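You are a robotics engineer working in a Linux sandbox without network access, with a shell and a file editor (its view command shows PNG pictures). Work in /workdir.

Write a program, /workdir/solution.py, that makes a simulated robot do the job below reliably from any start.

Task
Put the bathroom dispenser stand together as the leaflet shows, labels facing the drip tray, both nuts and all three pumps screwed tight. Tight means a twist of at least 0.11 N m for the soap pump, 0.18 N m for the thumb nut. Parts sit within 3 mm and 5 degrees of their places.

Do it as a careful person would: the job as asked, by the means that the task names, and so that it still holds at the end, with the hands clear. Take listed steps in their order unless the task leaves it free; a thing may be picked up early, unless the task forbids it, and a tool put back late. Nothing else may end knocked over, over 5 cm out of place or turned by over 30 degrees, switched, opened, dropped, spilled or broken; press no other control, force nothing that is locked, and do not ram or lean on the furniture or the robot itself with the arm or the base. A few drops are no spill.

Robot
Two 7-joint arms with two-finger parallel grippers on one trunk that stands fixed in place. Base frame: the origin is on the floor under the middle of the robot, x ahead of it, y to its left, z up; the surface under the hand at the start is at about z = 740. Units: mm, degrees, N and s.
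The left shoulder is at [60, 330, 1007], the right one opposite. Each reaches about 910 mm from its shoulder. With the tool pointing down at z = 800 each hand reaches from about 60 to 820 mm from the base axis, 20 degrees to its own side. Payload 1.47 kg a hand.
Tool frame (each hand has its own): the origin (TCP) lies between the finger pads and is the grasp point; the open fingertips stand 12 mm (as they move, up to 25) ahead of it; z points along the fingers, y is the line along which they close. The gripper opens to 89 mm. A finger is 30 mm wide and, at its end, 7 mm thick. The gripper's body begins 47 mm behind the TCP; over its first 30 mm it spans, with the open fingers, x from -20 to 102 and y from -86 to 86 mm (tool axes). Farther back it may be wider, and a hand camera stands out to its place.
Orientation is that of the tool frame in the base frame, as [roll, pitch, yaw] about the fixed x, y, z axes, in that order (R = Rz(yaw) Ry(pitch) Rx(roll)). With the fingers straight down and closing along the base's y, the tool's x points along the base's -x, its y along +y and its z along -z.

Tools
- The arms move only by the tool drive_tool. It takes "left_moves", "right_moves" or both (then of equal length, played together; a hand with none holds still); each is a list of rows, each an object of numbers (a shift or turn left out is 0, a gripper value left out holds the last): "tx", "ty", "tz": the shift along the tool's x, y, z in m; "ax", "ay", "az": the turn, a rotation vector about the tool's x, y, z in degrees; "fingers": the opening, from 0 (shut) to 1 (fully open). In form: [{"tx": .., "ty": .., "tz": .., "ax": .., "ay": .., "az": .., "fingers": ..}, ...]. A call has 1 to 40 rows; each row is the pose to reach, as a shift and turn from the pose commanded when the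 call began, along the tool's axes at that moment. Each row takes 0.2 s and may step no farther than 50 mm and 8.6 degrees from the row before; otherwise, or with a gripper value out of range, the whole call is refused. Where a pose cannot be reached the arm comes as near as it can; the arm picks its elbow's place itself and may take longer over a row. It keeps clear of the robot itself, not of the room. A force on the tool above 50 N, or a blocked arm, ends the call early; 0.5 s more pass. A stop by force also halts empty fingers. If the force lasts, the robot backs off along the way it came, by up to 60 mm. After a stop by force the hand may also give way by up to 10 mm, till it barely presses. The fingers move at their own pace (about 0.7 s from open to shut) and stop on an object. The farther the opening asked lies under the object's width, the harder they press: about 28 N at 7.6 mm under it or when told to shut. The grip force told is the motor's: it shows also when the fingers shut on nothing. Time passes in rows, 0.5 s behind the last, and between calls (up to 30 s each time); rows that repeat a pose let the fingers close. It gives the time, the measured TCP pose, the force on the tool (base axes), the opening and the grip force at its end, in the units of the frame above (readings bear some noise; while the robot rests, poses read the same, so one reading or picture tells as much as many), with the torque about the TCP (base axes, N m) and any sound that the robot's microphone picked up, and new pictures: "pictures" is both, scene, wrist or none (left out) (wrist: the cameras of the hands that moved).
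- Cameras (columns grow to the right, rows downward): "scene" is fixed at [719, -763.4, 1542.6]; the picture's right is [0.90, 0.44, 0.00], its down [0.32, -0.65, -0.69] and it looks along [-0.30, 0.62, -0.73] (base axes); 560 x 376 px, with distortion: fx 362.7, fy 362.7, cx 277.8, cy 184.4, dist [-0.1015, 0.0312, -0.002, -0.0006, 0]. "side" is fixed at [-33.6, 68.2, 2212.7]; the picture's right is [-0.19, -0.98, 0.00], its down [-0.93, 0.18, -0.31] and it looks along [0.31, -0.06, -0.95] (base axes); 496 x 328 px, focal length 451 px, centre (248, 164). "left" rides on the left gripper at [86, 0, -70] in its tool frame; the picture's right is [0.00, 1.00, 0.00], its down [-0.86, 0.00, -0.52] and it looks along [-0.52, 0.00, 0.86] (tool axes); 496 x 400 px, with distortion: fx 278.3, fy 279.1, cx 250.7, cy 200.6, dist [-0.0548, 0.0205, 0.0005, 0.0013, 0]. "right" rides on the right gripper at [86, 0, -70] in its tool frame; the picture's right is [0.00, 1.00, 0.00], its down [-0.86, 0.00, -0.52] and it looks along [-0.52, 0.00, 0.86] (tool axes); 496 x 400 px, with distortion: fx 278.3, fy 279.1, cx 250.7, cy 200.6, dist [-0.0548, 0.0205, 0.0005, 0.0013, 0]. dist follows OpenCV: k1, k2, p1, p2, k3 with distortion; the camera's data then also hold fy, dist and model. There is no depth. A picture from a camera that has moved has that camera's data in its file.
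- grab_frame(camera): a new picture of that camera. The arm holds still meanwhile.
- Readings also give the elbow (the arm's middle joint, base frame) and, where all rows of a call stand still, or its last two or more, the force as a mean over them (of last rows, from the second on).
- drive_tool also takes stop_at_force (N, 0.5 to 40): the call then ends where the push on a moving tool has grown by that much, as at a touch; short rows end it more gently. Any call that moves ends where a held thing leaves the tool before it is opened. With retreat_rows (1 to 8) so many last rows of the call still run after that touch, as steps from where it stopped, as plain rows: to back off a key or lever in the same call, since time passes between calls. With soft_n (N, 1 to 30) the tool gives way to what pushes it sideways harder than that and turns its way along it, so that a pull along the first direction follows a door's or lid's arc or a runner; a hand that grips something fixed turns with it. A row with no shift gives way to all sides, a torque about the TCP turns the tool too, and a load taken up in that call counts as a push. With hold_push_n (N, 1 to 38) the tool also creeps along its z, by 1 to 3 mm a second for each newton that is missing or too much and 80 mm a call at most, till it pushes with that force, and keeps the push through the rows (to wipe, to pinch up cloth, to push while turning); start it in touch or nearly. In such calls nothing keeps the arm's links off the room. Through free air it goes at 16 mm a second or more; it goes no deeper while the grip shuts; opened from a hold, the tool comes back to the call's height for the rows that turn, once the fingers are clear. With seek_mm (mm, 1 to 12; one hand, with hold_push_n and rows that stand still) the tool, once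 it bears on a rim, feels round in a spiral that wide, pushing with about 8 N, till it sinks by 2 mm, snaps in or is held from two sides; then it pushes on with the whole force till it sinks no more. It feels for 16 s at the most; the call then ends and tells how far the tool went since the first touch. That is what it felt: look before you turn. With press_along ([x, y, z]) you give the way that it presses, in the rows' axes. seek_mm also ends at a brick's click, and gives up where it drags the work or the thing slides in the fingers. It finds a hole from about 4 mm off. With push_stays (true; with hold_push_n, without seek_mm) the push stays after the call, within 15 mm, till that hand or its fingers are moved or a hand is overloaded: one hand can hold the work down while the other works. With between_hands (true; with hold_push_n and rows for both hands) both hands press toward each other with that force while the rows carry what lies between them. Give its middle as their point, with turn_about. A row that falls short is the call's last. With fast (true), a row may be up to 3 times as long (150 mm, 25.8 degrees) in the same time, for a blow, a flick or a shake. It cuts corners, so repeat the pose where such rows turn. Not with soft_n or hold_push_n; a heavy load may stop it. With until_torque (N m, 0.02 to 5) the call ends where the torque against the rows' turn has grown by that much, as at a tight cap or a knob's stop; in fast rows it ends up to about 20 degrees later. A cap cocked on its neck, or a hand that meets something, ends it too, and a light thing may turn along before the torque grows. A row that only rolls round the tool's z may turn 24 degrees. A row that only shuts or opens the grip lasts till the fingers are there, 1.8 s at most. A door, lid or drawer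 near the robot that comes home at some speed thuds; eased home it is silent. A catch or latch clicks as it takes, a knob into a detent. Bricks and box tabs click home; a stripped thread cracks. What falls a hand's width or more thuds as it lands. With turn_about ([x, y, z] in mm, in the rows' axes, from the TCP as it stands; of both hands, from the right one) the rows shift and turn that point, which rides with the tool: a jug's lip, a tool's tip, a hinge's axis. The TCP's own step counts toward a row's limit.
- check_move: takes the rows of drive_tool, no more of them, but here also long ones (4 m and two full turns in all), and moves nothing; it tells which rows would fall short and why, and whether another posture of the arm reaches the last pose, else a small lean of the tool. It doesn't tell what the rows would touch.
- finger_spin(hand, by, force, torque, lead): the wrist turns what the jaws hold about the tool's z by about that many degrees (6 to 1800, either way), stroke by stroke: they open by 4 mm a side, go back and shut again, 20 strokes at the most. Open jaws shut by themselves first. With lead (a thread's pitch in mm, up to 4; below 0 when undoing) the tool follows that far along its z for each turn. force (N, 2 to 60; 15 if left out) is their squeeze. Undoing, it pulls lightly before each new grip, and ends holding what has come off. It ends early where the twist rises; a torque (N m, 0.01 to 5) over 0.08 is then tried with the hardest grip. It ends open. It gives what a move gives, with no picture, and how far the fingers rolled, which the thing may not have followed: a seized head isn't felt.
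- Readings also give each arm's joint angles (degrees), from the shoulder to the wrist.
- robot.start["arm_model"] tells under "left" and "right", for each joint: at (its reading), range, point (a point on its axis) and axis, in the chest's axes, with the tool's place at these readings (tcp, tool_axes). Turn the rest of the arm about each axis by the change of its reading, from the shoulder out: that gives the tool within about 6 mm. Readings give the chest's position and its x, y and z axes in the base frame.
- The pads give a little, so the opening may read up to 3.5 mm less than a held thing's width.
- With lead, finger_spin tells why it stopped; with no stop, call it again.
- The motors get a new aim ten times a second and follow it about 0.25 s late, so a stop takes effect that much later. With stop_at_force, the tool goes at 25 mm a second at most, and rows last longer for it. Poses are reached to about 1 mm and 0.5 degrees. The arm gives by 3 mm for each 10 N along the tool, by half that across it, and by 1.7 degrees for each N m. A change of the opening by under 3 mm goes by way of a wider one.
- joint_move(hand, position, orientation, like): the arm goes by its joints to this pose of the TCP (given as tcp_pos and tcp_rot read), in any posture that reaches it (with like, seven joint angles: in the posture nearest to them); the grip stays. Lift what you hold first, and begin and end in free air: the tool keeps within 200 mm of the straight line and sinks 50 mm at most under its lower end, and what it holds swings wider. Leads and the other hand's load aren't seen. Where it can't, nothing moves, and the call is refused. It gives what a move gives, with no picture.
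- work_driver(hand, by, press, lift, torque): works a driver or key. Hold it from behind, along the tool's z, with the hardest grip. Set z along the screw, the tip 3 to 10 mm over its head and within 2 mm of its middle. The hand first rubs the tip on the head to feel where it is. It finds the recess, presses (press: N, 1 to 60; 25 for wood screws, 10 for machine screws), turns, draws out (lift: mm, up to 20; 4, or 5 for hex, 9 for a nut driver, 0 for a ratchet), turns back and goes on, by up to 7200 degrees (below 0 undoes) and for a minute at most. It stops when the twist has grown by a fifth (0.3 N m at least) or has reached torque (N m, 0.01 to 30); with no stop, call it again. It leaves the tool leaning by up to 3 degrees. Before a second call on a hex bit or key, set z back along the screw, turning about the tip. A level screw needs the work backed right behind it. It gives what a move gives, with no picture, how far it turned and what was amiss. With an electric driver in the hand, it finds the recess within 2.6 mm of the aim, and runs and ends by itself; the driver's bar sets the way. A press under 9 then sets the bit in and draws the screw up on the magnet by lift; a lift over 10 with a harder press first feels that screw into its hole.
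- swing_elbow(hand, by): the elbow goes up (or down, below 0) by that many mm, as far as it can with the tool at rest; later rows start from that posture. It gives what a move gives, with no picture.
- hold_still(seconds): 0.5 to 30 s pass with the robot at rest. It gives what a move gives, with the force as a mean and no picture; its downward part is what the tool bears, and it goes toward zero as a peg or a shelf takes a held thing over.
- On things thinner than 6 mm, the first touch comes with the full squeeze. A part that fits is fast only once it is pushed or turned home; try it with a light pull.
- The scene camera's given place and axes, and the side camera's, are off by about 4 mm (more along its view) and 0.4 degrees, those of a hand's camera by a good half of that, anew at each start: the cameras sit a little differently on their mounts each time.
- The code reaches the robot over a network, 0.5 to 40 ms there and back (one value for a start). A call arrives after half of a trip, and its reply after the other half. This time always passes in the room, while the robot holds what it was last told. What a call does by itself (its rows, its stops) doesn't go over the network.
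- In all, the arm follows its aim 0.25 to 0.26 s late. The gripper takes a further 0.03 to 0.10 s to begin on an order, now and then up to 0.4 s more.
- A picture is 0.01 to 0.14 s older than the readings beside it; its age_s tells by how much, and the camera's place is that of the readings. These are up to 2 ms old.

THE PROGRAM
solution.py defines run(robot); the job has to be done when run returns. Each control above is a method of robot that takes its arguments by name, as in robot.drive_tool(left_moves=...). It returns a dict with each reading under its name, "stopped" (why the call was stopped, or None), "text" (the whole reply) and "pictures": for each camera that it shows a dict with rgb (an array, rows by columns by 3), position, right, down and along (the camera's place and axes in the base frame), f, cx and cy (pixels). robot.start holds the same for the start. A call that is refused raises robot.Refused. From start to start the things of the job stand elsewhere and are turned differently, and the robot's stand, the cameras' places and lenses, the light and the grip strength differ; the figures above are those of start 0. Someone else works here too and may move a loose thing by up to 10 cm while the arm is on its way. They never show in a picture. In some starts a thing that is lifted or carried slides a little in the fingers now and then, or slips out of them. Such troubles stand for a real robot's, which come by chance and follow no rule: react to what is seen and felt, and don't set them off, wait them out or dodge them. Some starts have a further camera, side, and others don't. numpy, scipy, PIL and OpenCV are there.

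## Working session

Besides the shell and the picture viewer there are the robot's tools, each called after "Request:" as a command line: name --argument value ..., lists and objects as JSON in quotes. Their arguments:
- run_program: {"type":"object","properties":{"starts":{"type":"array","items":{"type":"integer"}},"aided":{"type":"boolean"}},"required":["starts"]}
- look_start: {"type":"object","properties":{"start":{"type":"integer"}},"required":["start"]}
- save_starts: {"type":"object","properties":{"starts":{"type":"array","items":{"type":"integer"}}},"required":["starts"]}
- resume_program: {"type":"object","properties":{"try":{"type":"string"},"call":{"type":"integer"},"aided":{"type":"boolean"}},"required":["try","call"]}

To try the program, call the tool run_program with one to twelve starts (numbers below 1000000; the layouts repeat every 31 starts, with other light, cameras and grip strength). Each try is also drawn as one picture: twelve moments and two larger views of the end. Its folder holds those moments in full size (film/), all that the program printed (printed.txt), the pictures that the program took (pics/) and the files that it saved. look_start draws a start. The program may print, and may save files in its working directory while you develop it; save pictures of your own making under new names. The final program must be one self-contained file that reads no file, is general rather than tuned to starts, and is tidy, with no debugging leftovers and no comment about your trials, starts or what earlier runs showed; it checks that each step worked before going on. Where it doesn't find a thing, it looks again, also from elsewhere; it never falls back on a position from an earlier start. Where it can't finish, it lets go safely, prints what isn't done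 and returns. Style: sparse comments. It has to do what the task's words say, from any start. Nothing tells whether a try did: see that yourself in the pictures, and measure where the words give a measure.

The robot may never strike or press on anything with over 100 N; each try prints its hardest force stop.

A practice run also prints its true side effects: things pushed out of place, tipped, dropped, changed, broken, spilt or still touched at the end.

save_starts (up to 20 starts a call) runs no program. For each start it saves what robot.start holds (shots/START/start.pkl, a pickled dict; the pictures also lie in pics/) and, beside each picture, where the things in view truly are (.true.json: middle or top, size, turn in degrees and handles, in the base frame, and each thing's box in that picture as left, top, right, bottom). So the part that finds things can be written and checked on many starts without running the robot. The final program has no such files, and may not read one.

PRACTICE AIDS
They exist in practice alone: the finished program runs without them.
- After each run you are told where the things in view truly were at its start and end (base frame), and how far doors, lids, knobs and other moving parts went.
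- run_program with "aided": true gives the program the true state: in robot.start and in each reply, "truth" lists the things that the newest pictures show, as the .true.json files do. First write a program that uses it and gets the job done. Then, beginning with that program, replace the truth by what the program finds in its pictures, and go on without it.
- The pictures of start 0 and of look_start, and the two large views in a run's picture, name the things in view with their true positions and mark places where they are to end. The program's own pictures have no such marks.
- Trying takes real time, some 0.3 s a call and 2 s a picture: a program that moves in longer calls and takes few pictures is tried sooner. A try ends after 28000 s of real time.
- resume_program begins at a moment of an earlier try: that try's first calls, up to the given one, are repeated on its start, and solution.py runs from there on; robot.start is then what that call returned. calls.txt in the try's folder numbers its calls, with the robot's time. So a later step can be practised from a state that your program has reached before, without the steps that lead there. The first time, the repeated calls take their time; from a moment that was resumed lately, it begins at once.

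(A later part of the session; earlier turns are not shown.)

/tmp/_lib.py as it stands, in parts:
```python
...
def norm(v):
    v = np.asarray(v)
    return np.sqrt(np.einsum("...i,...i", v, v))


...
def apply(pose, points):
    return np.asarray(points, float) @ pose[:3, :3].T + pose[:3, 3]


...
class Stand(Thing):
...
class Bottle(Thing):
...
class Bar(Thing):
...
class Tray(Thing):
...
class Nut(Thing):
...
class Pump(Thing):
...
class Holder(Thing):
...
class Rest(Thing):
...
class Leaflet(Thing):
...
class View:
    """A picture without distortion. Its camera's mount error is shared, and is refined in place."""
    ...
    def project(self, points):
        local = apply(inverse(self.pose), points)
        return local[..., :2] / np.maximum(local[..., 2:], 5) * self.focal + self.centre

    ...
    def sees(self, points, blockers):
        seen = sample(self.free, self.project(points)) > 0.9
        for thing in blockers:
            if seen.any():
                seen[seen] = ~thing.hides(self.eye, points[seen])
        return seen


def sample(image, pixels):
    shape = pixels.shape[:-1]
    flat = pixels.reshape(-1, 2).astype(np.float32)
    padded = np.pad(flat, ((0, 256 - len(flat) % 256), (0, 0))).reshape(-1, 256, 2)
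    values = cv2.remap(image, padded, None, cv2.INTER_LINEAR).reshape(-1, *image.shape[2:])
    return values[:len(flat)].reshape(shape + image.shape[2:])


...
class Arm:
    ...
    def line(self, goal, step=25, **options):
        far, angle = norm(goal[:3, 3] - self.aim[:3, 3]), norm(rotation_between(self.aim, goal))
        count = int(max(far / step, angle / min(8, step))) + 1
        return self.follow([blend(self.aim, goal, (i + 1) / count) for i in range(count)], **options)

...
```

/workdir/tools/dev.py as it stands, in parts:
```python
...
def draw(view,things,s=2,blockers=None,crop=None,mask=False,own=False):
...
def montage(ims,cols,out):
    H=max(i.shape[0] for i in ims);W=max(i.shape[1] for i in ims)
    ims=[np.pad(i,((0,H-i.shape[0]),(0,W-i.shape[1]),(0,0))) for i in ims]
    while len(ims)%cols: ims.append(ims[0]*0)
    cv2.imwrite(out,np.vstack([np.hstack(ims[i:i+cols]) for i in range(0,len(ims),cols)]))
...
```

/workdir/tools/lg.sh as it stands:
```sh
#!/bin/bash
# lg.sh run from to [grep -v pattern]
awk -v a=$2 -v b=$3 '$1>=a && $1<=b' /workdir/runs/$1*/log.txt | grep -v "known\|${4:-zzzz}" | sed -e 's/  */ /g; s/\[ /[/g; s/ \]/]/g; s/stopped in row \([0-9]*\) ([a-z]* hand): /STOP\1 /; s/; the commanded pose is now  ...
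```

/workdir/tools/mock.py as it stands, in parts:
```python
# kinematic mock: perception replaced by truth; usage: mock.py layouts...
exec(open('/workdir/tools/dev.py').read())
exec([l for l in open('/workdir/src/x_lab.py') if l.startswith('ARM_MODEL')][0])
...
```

```bash
cd /workdir; tools/lg.sh 024_start29 216 221 "support"; tools/lg.sh 024_start13 173 175 "support"; tools/lg.sh 024_start13 187 190 "support"; grep -h "bar rest" -A8 shots/0/pics/*.true.json | head -0; python3 - <<'E'
import json,glob
for f in glob.glob('/workdir/shots/0/pics/*.true.json'):
    for t in json.load(open(f))['things']:
        if 'rest' in t['name']: print(t)
E
ls runs/024_start13/pics | tail -40 | tr '\n' ' '
```

```text
 216 344.9 > l d13 [-72.8 360 249.5 0 0 86] @[475 238.3 899] q[1 -4 11 133 1 51 -35] F[0.2 -0.6 0.9] T[0.05, -0.02, -0.01] w57.2
 217 344.9 look left [533.5 175 967.8]
 217 344.9 = confirm True conditioner [476.2 237.7 798.5] yaw-136.1 | true [476.0, 238.0, 798.0] -136.0 0 err[0.2 -0.3 0.5] 
 217 344.9 take conditioner [476.2 237.7 798.5] yaw-136.1 | true [476.0, 238.0, 798.0] -136.0 0 err[0.2 -0.3 0.5] pick(left w43.5 at[0 0 85.5] z[0 0 -1] lift[0 0 45])
 218 348.7 > l d3 [0.3 -0.6 70 0 0 0.1] {f6} @[476 237.6 829.7] q[1 4 11 137 -1 39 -33] F[0 -0.1 0.6] T[0.03, 0.0, 0.04] w57.2
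 219 349.4 > l d1 [0.1 -0.2 4.2 0 0 0] {f6} @[476.4 238.2 826.4] q[1 5 11 137 -1 38 -33] F[-0.5 0.8 0.2] T[-0.01, 0.02, -0.02] w57.2
 220 351.1 > l d1 [0 0 0 0 0 0] @[476.2 238.3 826.4] q[1 5 11 137 -1 38 -33] F[0.2 -0.5 -0.1] T[-0.02, -0.03, -0.02] w44.2
 221 353.9 > l d2 [0 0 -45 0 0 0] {f14} @[477.8 239.1 872.5] q[1 0 11 134 0 46 -34] F[0.1 0.2 0.6] T[0.03, -0.01, -0.01] w21.4
 221 353.9 = take conditioner [476.2 237.7 798.5] yaw-136.1 | true [476.0, 238.0, 798.0] -136.0 0 err[0.2 -0.3 0.5] 
 221 353.9 put conditioner [476.2 237.7 798.5] yaw-136.1 | true [476.0, 238.0, 798.0] -136.0 0 err[0.2 -0.3 0.5] grasp([0 0 85.5] z[0.0, 0.0, -1.0]) place([501.8 -102.7 752] base=stand)
 173 284.4 > l d1 [0.6 -1.5 6.4 0 0 0] {f6} @[523.7 350.4 825.8] q[-13 11 10 129 -3 40 10] F[0.4 0.6 0.5] T[0.01, -0.02, 0.03] w56.7
 174 286.1 > l d1 [0 0 0 0 0 0] @[524.2 349.8 825.9] q[-13 11 10 129 -3 40 10] F[-1.5 0.9 0.3] T[0.09, -0.01, 0.01] w43.9
 175 288.4 > l d2 [0 0 -45 0 0 0] {f14} @[525.5 349.5 870.8] q[-13 7 10 126 -2 47 9] F[0.5 -0.4 -2.3] T[0.02, 0.02, 0.03] w43.9
 175 288.4 = take shampoo [523.9 349.6 798.5] yaw10.5 | true [524.0, 349.0, 798.0] 11.0 0 err[-0.1 0.6 0.5] 
 175 288.4 put shampoo [523.9 349.6 798.5] yaw10.5 | true [524.0, 349.0, 798.0] 11.0 0 err[-0.1 0.6 0.5] grasp([0 0 85.5] z[0.0, 0.0, -1.0]) place([589.4 41.7 752] base=stand)
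 187 310.3 > l d1 [0 0 0 0 0 0] @[525.4 349 825] q[-12 12 9 128 -3 40 10] F[0.5 0.1 -0.6] T[-0.01, -0.04, 0.0] w43.9
 188 312.6 > l d2 [0 0 -45 0 0 0] {f14} @[524.5 350.1 869.1] q[-12 6 10 126 -1 47 9] F[0.3 -0.5 -1.4] T[0.0, 0.01, 0.02] w43.9
 188 312.6 = take shampoo [525.7 349.2 798.5] yaw10.2 | true [526.0, 349.0, 798.0] 10.0 0 err[-0.3 0.2 0.5] 
 188 312.6 put shampoo [525.7 349.2 798.5] yaw10.2 | true [526.0, 349.0, 798.0] 10.0 0 err[-0.3 0.2 0.5] grasp([0 0 85.5] z[0.0, 0.0, -1.0]) place([589.4 41.7 752] base=stand)
 189 318.9 > l d27 [9.3 311.2 -14.4 0 0 159.1] @[591.3 44.4 883.8] q[3 34 33 89 -20 62 -108] F[0.3 0.1 -0.6] T[0.0, 0.0, -0.02] w43.9
 190 318.9 look left [523.2 -0.2 950.6]
 190 318.9 best_fit 0.62 
 190 318.9 = in_hand grasp([-0.6 0 85.5] z[0.0, 0.0, -1.0]) shampoo [590.8 44.2 856.8] yaw-148.4 tilt0.1 | true [590.0, 44.0, 857.0] -148.0 0 err[0.8 0.2 -0.2] 
 190 318.9 fit 0.55 stand [517.6 24.9 803] yaw-148.9 | true [518.0, 25.0, 803.0] -149.0 0 err[-0.4 -0.1 0]
 190 318.9 = confirm True stand [517.6 24.9 803] yaw-148.9 | true [518.0, 25.0, 803.0] -149.0 0 err[-0.4 -0.1 0] 
 190 318.9 lower grasp([-0.6 0 85.5] z[0.0, 0.0, -1.0]) place([588.9 42.3 752] base=stand) False
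{'name': 'bar rest', 'centre': [442.0, 298.0, 747.0], 'size': [192.0, 60.0, 14.0], 'yaw': -71.0, 'tilt': 0, 'foot_top_z': [740.0, 754.0], 'box': [123, 160, 182, 189]}
{'name': 'bar rest', 'centre': [442.0, 298.0, 747.0], 'size': [192.0, 60.0, 14.0], 'yaw': -71.0, 'tilt': 0, 'foot_top_z': [740.0, 754.0], 'box': [330, 105, 348, 140]}
{'name': 'bar rest', 'centre': [442.0, 298.0, 747.0], 'size': [192.0, 60.0, 14.0], 'yaw': -71.0, 'tilt': 0, 'foot_top_z': [740.0, 754.0]}
{'name': 'bar rest', 'centre': [442.0, 298.0, 747.0], 'size': [192.0, 60.0, 14.0], 'yaw': -71.0, 'tilt': 0, 'foot_top_z': [740.0, 754.0], 'box': [323, 100, 451, 175]}
608_right.json 608_right.png 610_right.json 610_right.png 612_right.json 612_right.png 614_right.json 614_right.png 618_left.json 618_left.png 620_left.json 620_left.png 622_left.json 622_left.png 624_left.json 624_left.png 626_left.json 626_left.png 629_right.json 629_right.png 631_right.json 631_right.png 634_right.json 634_right.png 636_right.json 636_right.png 638_right.json 638_right.png 640_right.json 640_right.png 642_right.json 642_right.png 644_right.json 644_right.png 646_right.json 646_right.png 648_right.json 648_right.png 651_right.json 651_right.png 
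```

```bash
cd /workdir; cat >> tools/dev.py <<'E'
from PIL import Image
def looks(run):
    """the looks of a logged run, by call number"""
    d=glob.glob(f'/workdir/runs/{run}')[0]; out={}; f=open(d+'/looks.pkl','rb')
    pics=sorted((p for p in glob.glob(d+'/pics/*.png') if not os.path.basename(p).startswith('000_')),key=lambda p:int(os.path.basename(p).split('_')[0]))
    for p in pics:
        try: L=pickle.load(f)
        except EOFError: break
        assert L['side'] in p
        L['file']=p; out[L['n']]=L
    return out
def viewof(L,mount=None):
    P=json.load(open(L['file'][:-3]+'json')); P['rgb']=np.array(Image.open(L['file']).convert('RGB'))
    v=View(P,L['mount'] if mount is None else mount,L['tool'],L['opening'],L['table_from']); v.n=L['n']; return v
def thingsof(L):
    T=[Leaflet(),Holder(),Rest(),Stand(),Bar(),Tray(),Bottle("shampoo","green"),Bottle("conditioner","cream"),Bottle("body wash","brown"),Pump(),Pump(),Pump(),Nut(),Nut()]
    for t,p in zip(T,L['poses']): t.pose,t.fitted=p[1],p[2]
    return T
def known(T): return [t for t in T if t.pose is not None]
E
cat > tools/show.py <<'E'
# show.py run n1 n2 ... : draws the model known at each look
exec(open('/workdir/tools/dev.py').read())
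Ls=looks(sys.argv[1]); ims=[]
for n in sys.argv[2:]:
    L=Ls[min(Ls,key=lambda k:abs(k-int(n)))]; v=viewof(L); T=known(thingsof(L))
    im=draw(v,[] if os.environ.get('RAW') else T,s=float(os.environ.get('S',1.3)),blockers=T); cv2.putText(im,str(L['n']),(5,20),0,.7,(0,255,255),2); ims.append(im)
montage(ims,int(os.environ.get('C',2)),'/workdir/view/show.png')
E
python3 - <<'E'
exec(open('/workdir/tools/dev.py').read())
Ls=looks('024_start13'); ims=[]
for n,L in Ls.items():
    if n>300:
        v=viewof(L); T=thingsof(L); r=T[2]
        if v.sees(r.corners,()).all():
            print(n,v.eye,norm(v.eye-r.middle))
            g=apply(r.pose,np.dstack(np.meshgrid(np.arange(-110,110,.25),np.arange(-45,45,.25),[14.]))[...,:].reshape(360,880,3) if 0 else np.stack(np.meshgrid(np.arange(-110,110,.25),np.arange(-45,45,.25),[14.]),-1)[:,:,0])
            im=sample(v.smooth,v.project(g))[...,::-1]; im=np.clip((im/255)**.7*280,0,255).astype(np.uint8).copy()
            for x in range(-100,101,20): cv2.putText(im,str(x),((x+110)*4,12),0,.4,(0,255,255)); cv2.line(im,((x+110)*4,14),((x+110)*4,30),(0,255,255))
            for y in range(-40,41,10): cv2.putText(im,str(y),(0,(y+45)*4),0,.4,(0,255,255)); cv2.line(im,(25,(y+45)*4),(40,(y+45)*4),(0,255,255))
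            ims.append(im)
montage(ims[:2],1,'/workdir/view/a.png')
E
```

```text
569 [ 438.34  132.95 1159.33] 476.4329801124683
571 [ 696.44  132.9  1159.24] 454.4823596844126
575 [ 439.54  443.49 1160.18] 467.695268937467
```

View /workdir/view/a.png

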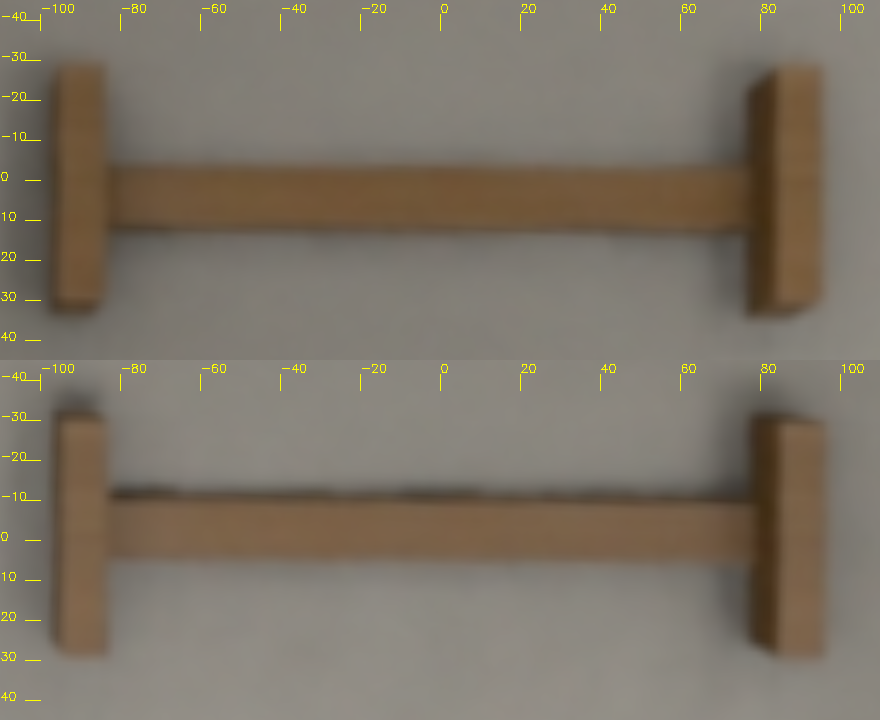

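```bash
cd /workdir; tools/lg.sh 024_start13 300 332 "support\|plan_step" | cut -c1-190; echo ...; tools/lg.sh 024_start13 370 388 "support"| cut -c1-170
```

```text
 300 479.8 > l d7 [0 0.1 18 0 0 0] {f6} @[529.3 3.7 886.5] q[30 24 6 99 -3 58 67] F[-0.7 0.1 1.5] T[0.06, -0.03, -0.04] w38.1 STOP4  changed by as much as was asked; the commanded pose now l
 300 479.8 = lower False 
 301 480.7 > l d2 [-0.1 -0.4 -33.6 -0.1 0.1 -0.1] @[529.3 3.2 920.1] q[29 22 6 96 -2 63 67] F[-0.1 0 -0.9] T[0.03, 0.04, -0.03] w38.1
 302 480.7 look left [599.1 46.4 986]
 302 480.7 best_fit 0.83 
 302 480.7 = in_hand grasp([2.3 -0.4 29.1] z[-0.09, 0.01, -1.0]) lock bar [529 3.4 893.9] yaw30.2 tilt4.6 | true [529.0, 3.0, 894.0] -150.0 5 err[0 0.4 -0.1] 
 302 480.7 fit 0.82 stand [517.5 23.4 803] yaw-149.6 | true [518.0, 25.0, 803.0] -149.0 0 err[-0.5 -1.6 0]
 302 480.7 = confirm True stand [517.5 23.4 803] yaw-149.6 | true [518.0, 25.0, 803.0] -149.0 0 err[-0.5 -1.6 0] 
 303 482.0 > l d1 [1.9 -0.4 -1 0.2 -4.8 -0.1] @[530.8 5 921.2] q[27 24 7 93 2 66 63] F[0.9 0.8 -1.9] T[0.03, 0.01, 0.0] w38.1
 303 482.0 lower grasp([2.3 -0.4 29.1] z[-0.09, 0.01, -1.0]) place([528.6 4.4 848] base=stand) True
 304 483.3 > l d1 [1.8 0.1 19.9 0 0 0] {f6} @[531 4.9 900.6] q[27 25 7 95 2 63 63] F[0.4 0 -1.5] T[-0.02, 0.02, 0.02] w38.1
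 305 484.0 > l d1 [-0.1 -0.4 -0.5 0.2 0 -0.3] {f6} @[530.3 5.1 901.3] q[27 25 7 94 2 64 63] F[0.3 -0.3 -1.7] T[-0.01, 0.0, 0.02] w38.1
 306 484.7 > l d1 [0.5 0.1 0.2 -0.4 0 -0.3] {f6} @[531.5 5.4 900.7] q[27 25 7 95 2 63 63] F[0.7 0.7 -0.7] T[0.01, 0.02, 0.02] w38.1
 307 485.4 > l d1 [-0.7 -0.3 -0.3 0.2 0 0.2] {f6} @[530.7 5 901.9] q[27 25 7 95 2 63 63] F[0.3 -0.1 -2.3] T[0.01, -0.04, 0.01] w38.1
 308 486.2 > l d1 [0.6 0.6 3.6 0 -0.1 0.3] {f6} @[530.9 5 897.8] q[27 25 7 95 2 63 63] F[-0.9 0.5 -1.2] T[0.03, 0.0, -0.01] w38.1
 309 486.9 > l d1 [0.3 0 3 0 0 0] {f6} @[530.9 4.8 895] q[27 25 7 95 2 62 63] F[-0.1 0.7 -1.3] T[0.06, -0.01, 0.0] w38.1
 310 487.6 > l d1 [0.3 0 3 0 0 0] {f6} @[531 5.2 892.6] q[27 25 7 96 2 62 63] F[0.2 0.4 -0.9] T[0.04, -0.06, 0.02] w38.1
 311 489.1 > l d7 [1.6 0.1 17.9 0 0 0] {f6} @[530.8 5.4 887.8] q[27 26 7 96 2 61 63] F[-0.9 -0.8 -1.2] T[0.05, -0.02, 0.01] w38.1 STOP5  changed by as much as was asked; the commanded pose n
 312 494.5 > l d2 [0 0 0 0 0 0] {'hp': 9, 'seek_mm': 4, '} @[529.7 6.3 877.3] q[27 26 7 97 2 59 63] F[-0.3 -0.4 1.2] T[0.04, -0.06, 0.03] w38.1 the left tool went since the first touch: [-1.
 312 494.5 = lower True 
 313 495.5 > l d1 [0 0 0 0 0 0] @[529.7 6.3 877.2] q[27 26 7 97 2 59 63] F[0.6 0.8 0] T[0.0, -0.02, 0.01] w45.8
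 314 496.6 > l d3 [-5.2 -0.2 -59.8 0 0 0] @[530.2 6.6 936.5] q[27 23 7 92 2 68 64] F[-0.2 -0.1 0.8] T[-0.04, 0.02, 0.0] w45.8
 314 496.6 = put lock bar [528.6 4.4 851] yaw30.4 | true [529.0, 3.0, 894.0] -150.0 5 err[-0.4 1.4 -43] 
 314 496.6 = bring lock bar [528.6 4.4 851] yaw30.4 | true [529.0, 3.0, 894.0] -150.0 5 err[-0.4 1.4 -43] 
 314 496.6 sits lock bar [528.6 4.4 851] yaw30.4 | true [529.0, 3.0, 894.0] -150.0 5 err[-0.4 1.4 -43]
 315 496.6 look left [603.8 52.8 995.9]
 315 496.6 fit 0.78 lock bar [528 5.7 851] yaw30.8 | true [528.0, 5.0, 851.0] -149.0 0 err[0 0.7 0]
 315 496.6 = sits True lock bar [528 5.7 851] yaw30.8 | true [528.0, 5.0, 851.0] -149.0 0 err[0 0.7 0] 
 315 496.6 = install lock bar [528 5.7 851] yaw30.8 | true [528.0, 5.0, 851.0] -149.0 0 err[0 0.7 0] 
 315 496.6 fasten 114.00
 315 496.6 bring thumb nut [415.2 -165.5 748.7] yaw0.0 | true [415.0, -166.0, 749.0] -15.0 0 err[0.2 0.5 -0.3]
 316 500.9 > l d9 [-177.2 89.3 108.5 1.1 4.9 30.7] @[415.9 -164.8 844.9] q[43 34 14 91 -9 56 60] F[-0.2 -0.5 0.4] T[0.03, 0.02, -0.01] w40.9
 317 500.9 look left [497.3 -161.9 911.7]
 317 500.9 = confirm True thumb nut [415.1 -165.5 748.7] yaw0.0 | true [415.0, -166.0, 749.0] -15.0 0 err[0.1 0.5 -0.3] 
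 317 500.9 take thumb nut [415.1 -165.5 748.7] yaw0.0 | true [415.0, -166.0, 749.0] -15.0 0 err[0.1 0.5 -0.3] pick(left w26.3 at[0 0 29.3] z[0 0 -1] lift[0 0 45])
 318 504.4 > l d3 [-0.3 0.1 70 0 0 0] {f6} @[415.7 -165 774.5] q[44 41 12 93 -11 48 61] F[0.1 0.8 0.5] T[-0.02, 0.01, 0.03] w40.9
 319 505.2 > l d1 [-0.6 0.5 5.2 0 0 0] {f6} @[415 -166 769.7] q[44 41 12 93 -11 47 61] F[-0.6 0.2 0.5] T[0.01, 0.0, -0.02] w40.9
 320 506.1 > l d1 [0 0 0 0 0 0] @[415 -166 769.7] q[44 41 12 93 -11 47 61] F[-0.3 0.7 1.2] T[0.0, 0.0, -0.04] w26.4
 321 508.4 > l d2 [0 0 -45 0 0 0] {f14} @[413.9 -166.3 815.3] q[44 37 13 92 -10 52 61] F[0.7 -0.3 0.3] T[0.04, 0.03, -0.05] w26.4
 321 508.4 = take thumb nut [415.1 -165.5 748.7] yaw0.0 | true [415.0, -166.0, 749.0] -15.0 0 err[0.1 0.5 -0.3] 
 321 508.4 put thumb nut [415.1 -165.5 748.7] yaw0.0 | true [415.0, -166.0, 749.0] -15.0 0 err[0.1 0.5 -0.3] grasp([0 0 29.3] z[0.0, 0.0, -1.0]) place([637.3 68.1 863.5] base=stand)
 322 511.5 > l d12 [222.9 -234.3 -105.9 0 0 -0.4] @[637.7 68.1 920.6] q[19 35 8 76 -4 69 27] F[0 0.5 0] T[0.01, -0.02, 0.0] w26.4
 323 511.5 look left [719.1 71 987.4]
 323 511.5 best_fit 0.83 
 323 511.5 = in_hand grasp([1 0 29.9] z[-0.03, -0.0, -1.0]) thumb nut [637.4 67.9 899.4] yaw0.2 tilt1.8 | true [638.0, 68.0, 900.0] -15.0 0 err[-0.6 -0.1 -0.6] 
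 323 511.5 fit 0.70 stand [514.5 24 803] yaw-148.8 | true [518.0, 25.0, 803.0] -149.0 0 err[-3.5 -1 0]
 323 511.5 = confirm True stand [514.5 24 803] yaw-148.8 | true [518.0, 25.0, 803.0] -149.0 0 err[-3.5 -1 0] 
 323 511.5 lower grasp([1 0 29.9] z[-0.03, -0.0, -1.0]) place([633.6 70.5 863.5] base=stand) False
 324 513.3 > l d1 [-2.8 -2.1 20.7 0 -1.7 -0.8] {f6} @[634.5 70.3 899.4] q[19 36 8 77 -4 68 28] F[1 0.2 0.1] T[-0.01, -0.02, 0.04] w26.4
 325 514.0 > l d1 [0.1 0 2.5 0 0 0] {f6} @[634.5 70.3 897.4] q[19 36 8 77 -4 68 28] F[-0.7 0.5 0.1] T[-0.02, 0.02, 0.01] w26.4
 326 515.3 > l d3 [0.2 0 6.5 0 0 0] {f6} @[634.9 70.4 896.2] q[19 37 8 77 -4 68 28] F[-0.6 -0.1 0.9] T[0.01, 0.0, 0.01] w26.4 STOP3  changed by as much as was asked; the commanded pose now l
 326 515.3 = lower False 
 327 516.2 > l d1 [-1 -0.1 -23.2 0.1 -0.1 0.1] @[634 69.8 919.9] q[19 36 8 75 -4 71 28] F[-0.4 -0.4 0] T[0.0, 0.02, -0.01] w26.4
 328 516.2 look left [717.4 74 984.1]
 328 516.2 best_fit 0.83 
 328 516.2 = in_hand grasp([1.1 0 30] z[-0.03, -0.0, -1.0]) thumb nut [633 69.7 898.6] yaw1.3 tilt0.2 | true [634.0, 70.0, 899.0] -14.0 2 err[-1 -0.3 -0.4] 
 328 516.2 fit 0.70 stand [514.8 23.7 803] yaw-148.8 | true [518.0, 25.0, 803.0] -149.0 0 err[-3.2 -1.3 0]
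 328 516.2 = confirm True stand [514.8 23.7 803] yaw-148.8 | true [518.0, 25.0, 803.0] -149.0 0 err[-3.2 -1.3 0] 
 328 516.2 lower grasp([1.1 0 30] z[-0.03, -0.0, -1.0]) place([634 70.2 863.5] base=stand) True
 329 517.8 > l d1 [1.1 0.2 19.9 0 -0.2 0] {f6} @[634.2 69.9 900.2] q[19 37 8 77 -4 69 28] F[0.2 -0.2 -1.2] T[-0.03, 0.01, -0.03] w26.4
 330 518.5 > l d1 [0.9 -0.4 0.6 0 0 0] {f6} @[635 71.6 899.5] q[19 37 8 77 -4 69 28] F[0.2 -0.4 -1.5] T[0.03, 0.0, -0.03] w26.4
 331 519.2 > l d1 [0 1.3 0 0 0 0] {f6} @[635.4 70.5 899.3] q[19 37 8 76 -4 69 28] F[-0.4 0 -0.8] T[0.0, 0.0, -0.02] w26.4
 332 520.0 > l d1 [-0.9 -0.9 1.9 0 0 0] {f6} @[634.1 71 897.2] q[19 37 8 77 -4 68 28] F[-0.3 0 -0.1] T[-0.01, -0.02, 0.02] w26.4
...
 370 586.9 > l d1 [0 0 0 0 0 0] @[635.8 72 883.9] q[39 37 -20 80 13 64 152] F[1.2 0 0.9] T[0.03, 0.07, -0.01] w26.8
 371 590.7 > l d14 [0 0 0 0 0 320] {'hp': 4, 'ut': 0.13} @[635.3 71.1 882.5] q[-2 41 37 80 -25 67 -147] F[-2 -0.3 3.7] T[0.0, 0.08, 0.0] w26.5
 372 592.0 > l d1 [0 0 0 0 0 0] @[635.3 71.1 882.5] q[-2 41 37 80 -25 67 -147] F[-0.2 -0.9 0.4] T[-0.03, 0.01, 0.01] w37.5
 373 595.5 > l d14 [0 0 0 0 0 -306.8] @[635.5 71.5 880] q[37 37 -18 81 12 64 140] F[-0.1 -0.2 1.1] T[0.02, 0.0, 0.0] w37.5
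 374 596.4 > l d2 [-0.4 0.3 -3.2 0 0 -13.5] {f6} @[636.4 71.6 883.1] q[39 38 -21 80 14 64 152] F[0.4 0 -0.2] T[-0.01, 0.01, 0.01] w37.5
 375 597.3 > l d1 [0 0 0 0 0 0] @[636.4 71.5 883.2] q[39 38 -20 80 14 64 152] F[0.9 -1.6 -0.2] T[0.0, -0.01, 0.04] w26.7
 376 600.6 > l d14 [0 0 0 0 0 320] {'hp': 4, 'ut': 0.13} @[636.8 70.3 881.4] q[7 38 24 80 -17 64 -82] F[2 -1.1 0.3] T[-0.15, 0.04, -0.04] w26.4 STOP13 the torque grew by 
 376 600.6 tighten
 377 601.8 > l d3 [0 0 0 0 0 3.5] @[636.8 70.4 881.4] q[7 38 24 80 -17 65 -85] F[-0.8 0.4 0] T[0.03, -0.05, 0.01] w26.4
 378 602.9 > l d3 [0 0 0 0 0 3.5] @[636.8 70.4 881.4] q[6 38 25 80 -18 65 -88] F[0 -0.1 -0.4] T[0.09, 0.02, 0.06] w26.4
 379 604.0 > l d3 [0 0 0 0 0 3.5] @[636.8 70.4 881.4] q[6 39 26 80 -18 65 -91] F[-0.6 -0.5 0.3] T[-0.04, 0.05, 0.08] w26.4
 380 605.1 > l d3 [0 0 0 0 0 3.5] @[636.8 70.4 881.4] q[6 39 26 80 -18 65 -94] F[-2.1 1.5 0.5] T[0.02, -0.03, 0.08] w26.4
 381 606.2 > l d3 [0 0 0 0 0 3.5] @[636.7 70.4 881.4] q[5 39 27 80 -19 65 -98] F[1.1 -0.2 0.4] T[-0.04, 0.09, 0.24] w26.4
 382 607.4 > l d3 [0 0 0 0 0 3.5] @[636.7 70.5 881.4] q[5 39 28 80 -19 65 -101] F[0.9 -2 0.2] T[0.02, -0.14, 0.15] w26.4
 383 609.2 > l d3 [0 0 0 0 0 3.5] @[636.7 70.5 881.4] q[4 39 28 80 -20 65 -104] F[-1.1 0.3 -0.2] T[-0.15, -0.22, 0.14] w26.4
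 384 610.4 > l d3 [0 0 0 0 0 3.5] @[636.7 70.5 881.4] q[4 39 29 80 -20 65 -107] F[2.2 -1.6 0.1] T[0.1, 0.12, 0.34] w26.4
 385 611.5 > l d3 [0 0 0 0 0 3.5] @[636.7 70.6 881.4] q[3 40 29 80 -20 65 -110] F[1.2 -1.6 -0.2] T[0.06, 0.02, 0.27] w26.4
 385 611.5 = tighten True 
 386 613.2 > l d1 [0 0 0 0 0 0] @[636.8 70.1 882.3] q[3 40 30 80 -20 65 -111] F[0 -0.2 -0.6] T[0.03, 0.0, 0.0] w38.2
 387 614.3 > l d3 [-0.5 0 -60 0 0 0] @[634.8 71.1 941.7] q[4 36 31 75 -19 73 -112] F[0.5 -0.1 -0.5] T[-0.01, 0.01, -0.04] w38.2
 387 614.3 = screw thumb nut [636 71.3 871.5] yaw-41.7 | true [637.0, 71.0, 871.0] -14.0 0 err[-1 0.3 0.5] 
 387 614.3 sits thumb nut [636 71.3 871.5] yaw-41.7 | true [637.0, 71.0, 871.0] -14.0 0 err[-1 0.3 0.5] 15
 388 614.3 look left [567.6 24.3 1007.9]
 388 614.3 fit 0.61 thumb nut [636.9 70.7 862.9] yaw-41.7 | true [637.0, 71.0, 863.0] -39.0 0 err[-0.1 -0.3 -0.1]
 388 614.3 = sits True thumb nut [636.9 70.7 862.9] yaw-41.7 | true [637.0, 71.0, 863.0] -39.0 0 err[-0.1 -0.3 -0.1] 
 388 614.3 = fasten cpu4
 388 614.3 fasten 114.00
 388 614.3 bring thumb nut [852.4 -295.5 748.7] yaw0.0 | true [852.0, -296.0, 749.0] 108.0 0 err[0.4 0.5 -0.3]
 388 614.3 = plan_step thumb nut [852.4 -295.5 748.7] yaw0.0 | true [852.0, -296.0, 749.0] 108.0 0 err[0.4 0.5 -0.3] 
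```

```bash
cd /workdir; tools/lg.sh 024_start13 483 530 "plan_step" | cut -c1-200
```

```text
 483 758.4 look right [423.6 -146.2 1013.7]
 483 758.4 fit 0.62 thumb nut [420.2 -57.9 863.1] yaw17.1 | true [420.0, -58.0, 863.0] 143.0 0 err[0.2 0.1 0.1]
 483 758.4 = sits True thumb nut [420.2 -57.9 863.1] yaw17.1 | true [420.0, -58.0, 863.0] 143.0 0 err[0.2 0.1 0.1] 
 483 758.4 = fasten cpu4
 483 758.4 fasten 43.00
 483 758.4 bring soap pump [572 -251.6 759.9] yaw-2.7 tilt102.8 | true [572.0, -251.0, 758.0] 4.0 102 err[0 -0.6 1.9]
 484 765.8 > r d13 [267.9 -112.4 99.5 25.7 -20.5 -29.5] @[550.2 -316.8 842.9] q[-6 10 -1 132 56 37 4] F[0.1 -0.6 0.8] T[-0.02, 0.04, 0.0] w45.3
 485 765.8 look right [580.6 -418.1 882.8]
 485 765.8 edge_support 0.72 
 485 765.8 shade_support 0.91 
 485 765.8 = confirm True soap pump [571.5 -251.8 759.6] yaw3.3 tilt101.7 | true [572.0, -251.0, 758.0] 4.0 102 err[-0.5 -0.8 1.6] 
 485 765.8 edge_support 0.64 
 485 765.8 shade_support 0.52 
 485 765.8 = confirm True soap pump [495.1 -367.6 759] yaw163.4 tilt102.8 | true [496.0, -369.0, 758.0] 164.0 102 err[-0.9 1.4 1] 
 485 765.8 take soap pump [571.5 -251.8 759.6] yaw3.3 tilt101.7 | true [572.0, -251.0, 758.0] 4.0 102 err[-0.5 -0.8 1.6] pick(right w31.6 at[16.7 16.7 70] z[-0.7 -0.7 0] lift[0 0 45])
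 486 768.6 > r d1 [-2.1 -3.1 -0.7 -2.1 1.2 -0.1] @[550.8 -314.9 844.8] q[-4 9 -1 132 52 35 8] F[0.6 0.3 -0.3] T[0.0, -0.02, -0.01] w45.3
 487 771.9 > r d3 [0 0 70 0 0 0] {f6} @[568.2 -284.4 783.9] q[-3 20 3 128 61 28 1] F[0.2 -0.4 0.3] T[-0.02, -0.01, -0.03] w45.3
 488 772.7 > r d1 [0.9 0.4 5.6 0 0 0] {f6} @[570.2 -283 778.7] q[-3 21 4 128 62 27 1] F[0.1 -0.7 0.6] T[-0.01, -0.01, -0.03] w45.3
 489 773.6 > r d1 [0 0 0 0 0 0] @[570.3 -283.2 778.9] q[-3 21 3 128 62 27 1] F[0.1 -0.2 -0.1] T[-0.01, 0.02, -0.02] w31.6
 490 775.9 > r d2 [-9.1 -20.6 -38.9 0 0 0] {f14} @[569.8 -284.6 823.7] q[-2 15 1 129 55 31 9] F[-0.4 -0.5 0.3] T[0.02, -0.01, -0.02] w31.6
 490 775.9 = take soap pump [571.5 -251.8 759.6] yaw3.3 tilt101.7 | true [572.0, -251.0, 758.0] 4.0 102 err[-0.5 -0.8 1.6] 
 490 775.9 put soap pump [571.5 -251.8 759.6] yaw3.3 tilt101.7 | true [572.0, -251.0, 758.0] 4.0 102 err[-0.5 -0.8 1.6] grasp([16.7 16.7 70] z[-0.71, -0.71, -0.0]) place([588.3 42 800.6] base=shampoo)
 491 781.7 > r d25 [-297 -220.6 22.2 -13.7 96.8 -32.3] @[571 58.2 965.7] q[65 54 -8 71 -76 99 125] F[0 -0.4 -0.3] T[0.02, 0.0, 0.02] w31.6
 492 781.7 look right [518.1 107.1 1052.8]
 492 781.7 best_fit 0.40 
 492 781.7 = in_hand grasp([16.7 16.7 69.7] z[-0.7, -0.71, 0.04]) soap pump [596.6 42.2 945.5] yaw90.5 tilt1.7 | true [599.0, 41.0, 945.0] 91.0 0 err[-2.4 1.2 0.5] 
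 492 781.7 fit 0.00 stand [517.3 25.8 803] yaw-148.9 | true [517.0, 25.0, 803.0] -149.0 0 err[0.3 0.8 0]
 492 781.7 edge_support 0.00 
 492 781.7 shade_support 0.30 
 492 781.7 = confirm False stand [517.3 25.8 803] yaw-148.9 | true [517.0, 25.0, 803.0] -149.0 0 err[0.3 0.8 0] 
 492 781.7 !! put the stand is not where it was
 492 781.7 !! bring the stand is not where it was
 492 781.7 !! fasten the stand is not where it was
 492 781.7 recover
 492 781.7 put soap pump [596.6 42.2 945.5] yaw90.5 tilt1.7 | true [599.0, 41.0, 945.0] 91.0 0 err[-2.4 1.2 0.5] grasp([16.7 16.7 69.7] z[-0.7, -0.71, 0.04]) place([353.4 96.3 770.1] base=None)
 493 790.1 > r d31 [-161.7 59 -150.5 74.8 -105.2 -38.5] @[422.7 120.9 803.6] q[18 38 26 101 25 49 -3] F[1.1 0.2 0.4] T[0.01, 0.04, 0.0] w31.6
 494 790.1 look right [526.7 131.8 846.5]
 494 790.1 best_fit 0.60 
 494 790.1 = in_hand grasp([16.5 16.3 70.7] z[-0.71, -0.71, -0.02]) soap pump [392 128.9 785.6] yaw82.0 tilt98.9 | true [390.0, 130.0, 784.0] 80.0 100 err[2 -1.1 1.6] 
 495 791.0 > r d1 [1.6 1.4 2.3 -0.3 -3.4 0] @[423.4 121.8 800.7] q[19 41 25 97 23 54 -2] F[-1 -0.2 -0.4] T[-0.01, 0.01, -0.01] w31.6
 495 791.0 lower grasp([16.5 16.3 70.7] z[-0.71, -0.71, -0.02]) place([353.4 96.3 770.1] base=None) False
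 496 792.3 > r d1 [4.5 10.6 16.3 0 0 0] {f6} @[423.8 121.8 780.1] q[20 43 25 96 23 52 -3] F[0.3 -0.4 -0.6] T[0.01, 0.03, 0.01] w31.6
 497 793.0 > r d1 [-0.6 -0.6 0.2 0 0 0] {f6} @[422.9 121.1 781.6] q[20 43 25 97 23 52 -3] F[-0.1 -0.1 -0.5] T[-0.01, 0.01, 0.01] w31.6
 498 793.7 > r d1 [0.9 -0.1 1.3 0 0 0] {f6} @[422.1 122.7 779.6] q[20 43 25 97 23 52 -3] F[-0.4 -0.4 0.4] T[-0.02, -0.04, 0.03] w31.6
 499 794.4 > r d1 [0.3 0.4 -1.3 0 0 0] {f6} @[424.4 120.9 780.8] q[20 43 25 96 23 52 -3] F[-0.3 0.3 0.4] T[0.0, 0.05, 0.04] w31.6
 500 795.2 > r d1 [-0.4 -1.2 1.3 0 0 0] {f6} @[422.4 122.5 779.5] q[20 43 25 97 23 52 -3] F[0.4 -1.4 -0.5] T[0.01, -0.03, 0.01] w31.6
 501 795.9 > r d1 [0.1 0.1 -1.2 0 0 0] {f6} @[423.4 123 781] q[20 43 25 96 23 52 -3] F[-0.1 -0.7 0.3] T[-0.01, 0.03, 0.0] w31.6
 502 796.6 > r d1 [-0.6 0.9 0.3 0 0 0] {f6} @[422.8 122.4 780.9] q[20 43 25 97 23 52 -3] F[-0.3 -0.3 0.5] T[-0.02, 0.01, 0.0] w31.6
 503 797.9 > r d4 [2 4.8 7.3 0 0 0] {f6} @[423 122.8 778] q[20 43 25 97 23 52 -3] F[0.1 0.1 0.6] T[0.04, 0.01, 0.0] w31.6 STOP4  changed by as much as was asked; the commanded pose now lies on the row
 503 797.9 = lower True 
 504 798.8 > r d1 [0 0 0 0 0 0] @[422 121.9 778.1] q[20 43 25 97 23 52 -3] F[0.7 0.4 0.6] T[0.0, 0.01, 0.0] w39.6
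 505 799.9 > r d3 [-3.1 0.5 -59.9 0 0 0] @[446.2 98.5 827.8] q[16 38 25 95 22 59 -3] F[-0.5 0 0] T[0.01, 0.01, -0.02] w39.6
 505 799.9 = put soap pump [391.2 128.5 757.7] yaw75.6 tilt102.0 | true [390.0, 130.0, 784.0] 80.0 100 err[1.2 -1.5 -26.3] 
 506 802.9 > r d3 [-13.3 -31.8 -49.1 0 0 0] {f10} @[445 97.6 888] q[16 33 26 93 23 66 0] F[0.4 -0.9 -0.2] T[-0.04, -0.03, -0.01] w39.6
 506 802.9 hunt soap pump None
 507 805.3 > r d8 [-23 -63.6 -92.9 -34.2 7.6 -33.5] @[447.2 102.6 1002] q[27 19 25 90 -8 69 -7] F[-0.8 -0.4 0.3] T[-0.02, 0.02, -0.06] w0.0
 508 805.3 look right [489.7 173.4 1079.2]
 508 805.3 search 0.40 
 508 805.3 = spot True soap pump [350.2 100.2 762.8] yaw119.1 tilt91.7 | true [388.0, 131.0, 758.0] 87.0 102 err[-37.8 -30.8 4.8] 
 508 805.3 = hunt soap pump [350.2 100.2 762.8] yaw119.1 tilt91.7 | true [388.0, 131.0, 758.0] 87.0 102 err[-37.8 -30.8 4.8] 
 508 805.3 = recover cpu3
 508 805.3 fasten 43.00
 508 805.3 bring soap pump [350.2 100.2 762.8] yaw119.1 tilt91.7 | true [388.0, 131.0, 758.0] 87.0 102 err[-37.8 -30.8 4.8]
 509 812.0 > r d19 [-634.7 203.3 -193.8 -3.6 -3 99.9] @[303.8 -561.3 1151.2] q[-21 -26 -16 110 -7 95 4] F[0.4 -0.1 -0.3] T[-0.07, 0.0, -0.02] w0.0
 510 818.1 > l d28 [-288.1 378.2 301.9 -46.2 -7.7 -163.6] @[322.3 84.5 848.9] q[13 -14 45 154 -37 38 -63] F[0.2 -0.1 0.2] T[0.0, -0.01, -0.02] w45.0
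 511 818.1 look left [232 32.1 862.6]
 511 818.1 edge_support 0.14 
 511 818.1 shade_support 0.34 
 511 818.1 = confirm False soap pump [350.2 100.2 762.8] yaw119.1 tilt91.7 | true [388.0, 131.0, 758.0] 87.0 102 err[-37.8 -30.8 4.8] 
 511 818.1 hunt soap pump [350.2 100.2 762.8] yaw119.1 tilt91.7 | true [388.0, 131.0, 758.0] 87.0 102 err[-37.8 -30.8 4.8]
 512 820.7 > l d7 [-58.2 -66.7 -123.1 -14.5 14.9 -27.4] @[339.1 22 988.7] q[13 -9 40 120 -10 72 -64] F[-0.5 0.6 0.2] T[-0.06, 0.02, -0.02] w0.0
 513 820.7 look left [292.5 -62.4 1031.1]
 513 820.7 search 0.69 
 513 820.7 = spot True soap pump [389.3 132 757.2] yaw82.8 tilt103.4 | true [388.0, 131.0, 758.0] 87.0 102 err[1.3 1 -0.8] 
 513 820.7 = hunt soap pump [389.3 132 757.2] yaw82.8 tilt103.4 | true [388.0, 131.0, 758.0] 87.0 102 err[1.3 1 -0.8] 
 514 828.1 > l d22 [-472.5 301.5 -36.2 -22.1 3.9 -158.6] @[299.4 560.2 1150.2] q[-38 -26 -4 112 -2 94 -2] F[0.2 0.4 -0.1] T[-0.02, -0.01, -0.01] w0.0
 515 833.2 > r d22 [-355.4 -629.5 302.9 -10.1 -10.4 -69.6] @[432.2 148.2 847.5] q[40 47 18 69 -10 80 27] F[-0.5 -1.4 -1.2] T[0.03, 0.0, 0.02] w45.6
 516 833.2 look right [519.9 200 896.5]
 516 833.2 edge_support 0.73 
 516 833.2 shade_support 0.89 
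 516 833.2 = confirm True soap pump [388.1 130.6 759.3] yaw83.4 tilt101.8 | true [388.0, 131.0, 758.0] 87.0 102 err[0.1 -0.4 1.3] 
 516 833.2 take soap pump [388.1 130.6 759.3] yaw83.4 tilt101.8 | true [388.0, 131.0, 758.0] 87.0 102 err[0.1 -0.4 1.3] pick(right w31.6 at[19.9 5.3 75] z[-1 -0.3 0] lift[0 0 45])
 517 834.5 > r d1 [-5 3.8 -2 1.5 1.6 0.8] @[430.8 142.8 849.8] q[38 43 19 74 -9 76 27] F[0.3 0.7 -0.3] T[-0.04, 0.0, -0.01] w45.6
 518 837.9 > r d3 [0 0 70 0 0 0] {f6} @[418.6 137 781.9] q[38 46 18 82 -10 66 28] F[0.1 -0.2 0.3] T[0.0, -0.01, -0.02] w45.6
 519 838.6 > r d1 [0 -0.8 5.1 0 0 0] {f6} @[417.9 136.4 777.2] q[38 46 18 82 -10 65 28] F[-0.3 -0.3 -0.1] T[0.01, 0.04, 0.02] w45.6
 520 840.0 > r d1 [0 0 0 0 0 0] @[417.9 136.6 777.3] q[38 46 18 82 -10 65 28] F[-0.1 -0.6 0.1] T[-0.03, -0.03, 0.04] w32.2
 521 842.4 > r d2 [-9.2 0.7 -44 0 0 0] {f14} @[416.9 137 821.8] q[38 42 19 81 -9 70 28] F[-0.8 -0.4 -0.6] T[-0.02, 0.02, 0.01] w32.2
 521 842.4 = take soap pump [388.1 130.6 759.3] yaw83.4 tilt101.8 | true [388.0, 131.0, 758.0] 87.0 102 err[0.1 -0.4 1.3] 
 521 842.4 put soap pump [388.1 130.6 759.3] yaw83.4 tilt101.8 | true [388.0, 131.0, 758.0] 87.0 102 err[0.1 -0.4 1.3] grasp([19.9 5.3 75] z[-0.97, -0.26, -0.0]) place([588.3 42 800.6] base=shampoo)
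 522 848.2 > r d25 [65.2 149.3 -162.7 -51.4 85.4 64.5] @[573.8 55.2 969.7] q[70 53 -16 73 -72 95 124] F[-0.9 0 0.1] T[-0.01, 0.01, -0.02] w31.4
 523 848.2 look right [521 103.8 1057]
 523 848.2 best_fit 0.36 
 523 848.2 best_fit 0.43 
 523 848.2 = in_hand grasp([17.9 4.7 76.3] z[-0.96, -0.26, -0.12]) soap pump [597.1 44.9 946.6] yaw120.9 tilt7.1 | true [598.0, 45.0, 945.0] 121.0 4 err[-0.9 -0.1 1.6] 
 523 848.2 fit 0.00 stand [517.3 25.8 803] yaw-148.9 | true [517.0, 25.0, 803.0] -149.0 0 err[0.3 0.8 0]
 523 848.2 edge_support 0.00 
 523 848.2 shade_support 0.30 
 523 848.2 = confirm False stand [517.3 25.8 803] yaw-148.9 | true [517.0, 25.0, 803.0] -149.0 0 err[0.3 0.8 0] 
 523 848.2 !! put the stand is not where it was
 523 848.2 !! bring the stand is not where it was
 523 848.2 !! fasten the stand is not where it was
 523 848.2 recover
 523 848.2 put soap pump [597.1 44.9 946.6] yaw120.9 tilt7.1 | true [598.0, 45.0, 945.0] 121.0 4 err[-0.9 -0.1 1.6] grasp([17.9 4.7 76.3] z[-0.96, -0.26, -0.12]) place([344.2 130.5 770.1] base=None)
 524 856.5 > r d25 [-169.3 52.8 -159.2 32.3 -103.9 -39.5] @[421.2 129.5 801.3] q[34 42 16 85 6 64 44] F[0.1 0.7 -0.9] T[0.03, -0.01, 0.03] w31.4
 525 856.5 look right [527.2 125.4 840.3]
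 525 856.5 best_fit 0.56 
 525 856.5 = in_hand grasp([16.7 4.1 76.7] z[-0.96, -0.25, -0.14]) soap pump [391.6 138.9 787.6] yaw48.0 tilt101.1 | true [390.0, 140.0, 787.0] 44.0 102 err[1.6 -1.1 0.6] 
 525 856.5 lower grasp([16.7 4.1 76.7] z[-0.96, -0.25, -0.14]) place([344.2 130.5 770.1] base=None) False
 526 858.1 > r d1 [8.2 1.1 22.3 -0.1 -0.9 0] {f6} @[422 130.2 776.5] q[34 45 16 85 6 63 43] F[0.9 0.3 -0.2] T[0.0, 0.01, 0.0] w31.4
 527 858.8 > r d1 [0.6 0.2 -0.7 0 0 0] {f6} @[421.7 130.1 777.5] q[34 45 16 85 6 63 43] F[0 0.4 -0.2] T[-0.04, 0.01, 0.01] w31.4
 528 859.5 > r d1 [1.3 0.1 0.1 0 0 0] {f6} @[424 129.5 777.7] q[34 46 16 84 6 63 43] F[-0.1 0.1 -0.6] T[0.0, 0.0, -0.01] w31.4
 529 860.3 > r d1 [-0.8 -0.5 1.1 0 0 0] {f6} @[423.8 129.8 776.4] q[34 46 16 84 6 63 43] F[0.4 0.2 -0.6] T[0.0, 0.02, -0.01] w31.4
 530 861.0 > r d1 [-1.1 -0.2 -0.2 0 0 0] {f6} @[422.3 130.3 776.5] q[34 45 16 85 6 63 43] F[0 -0.3 -0.1] T[0.0, -0.02, -0.01] w31.4
```

```bash
cd /workdir; python3 tools/show.py 024_start13 323 492 508 523
```

```text
(no output)
```

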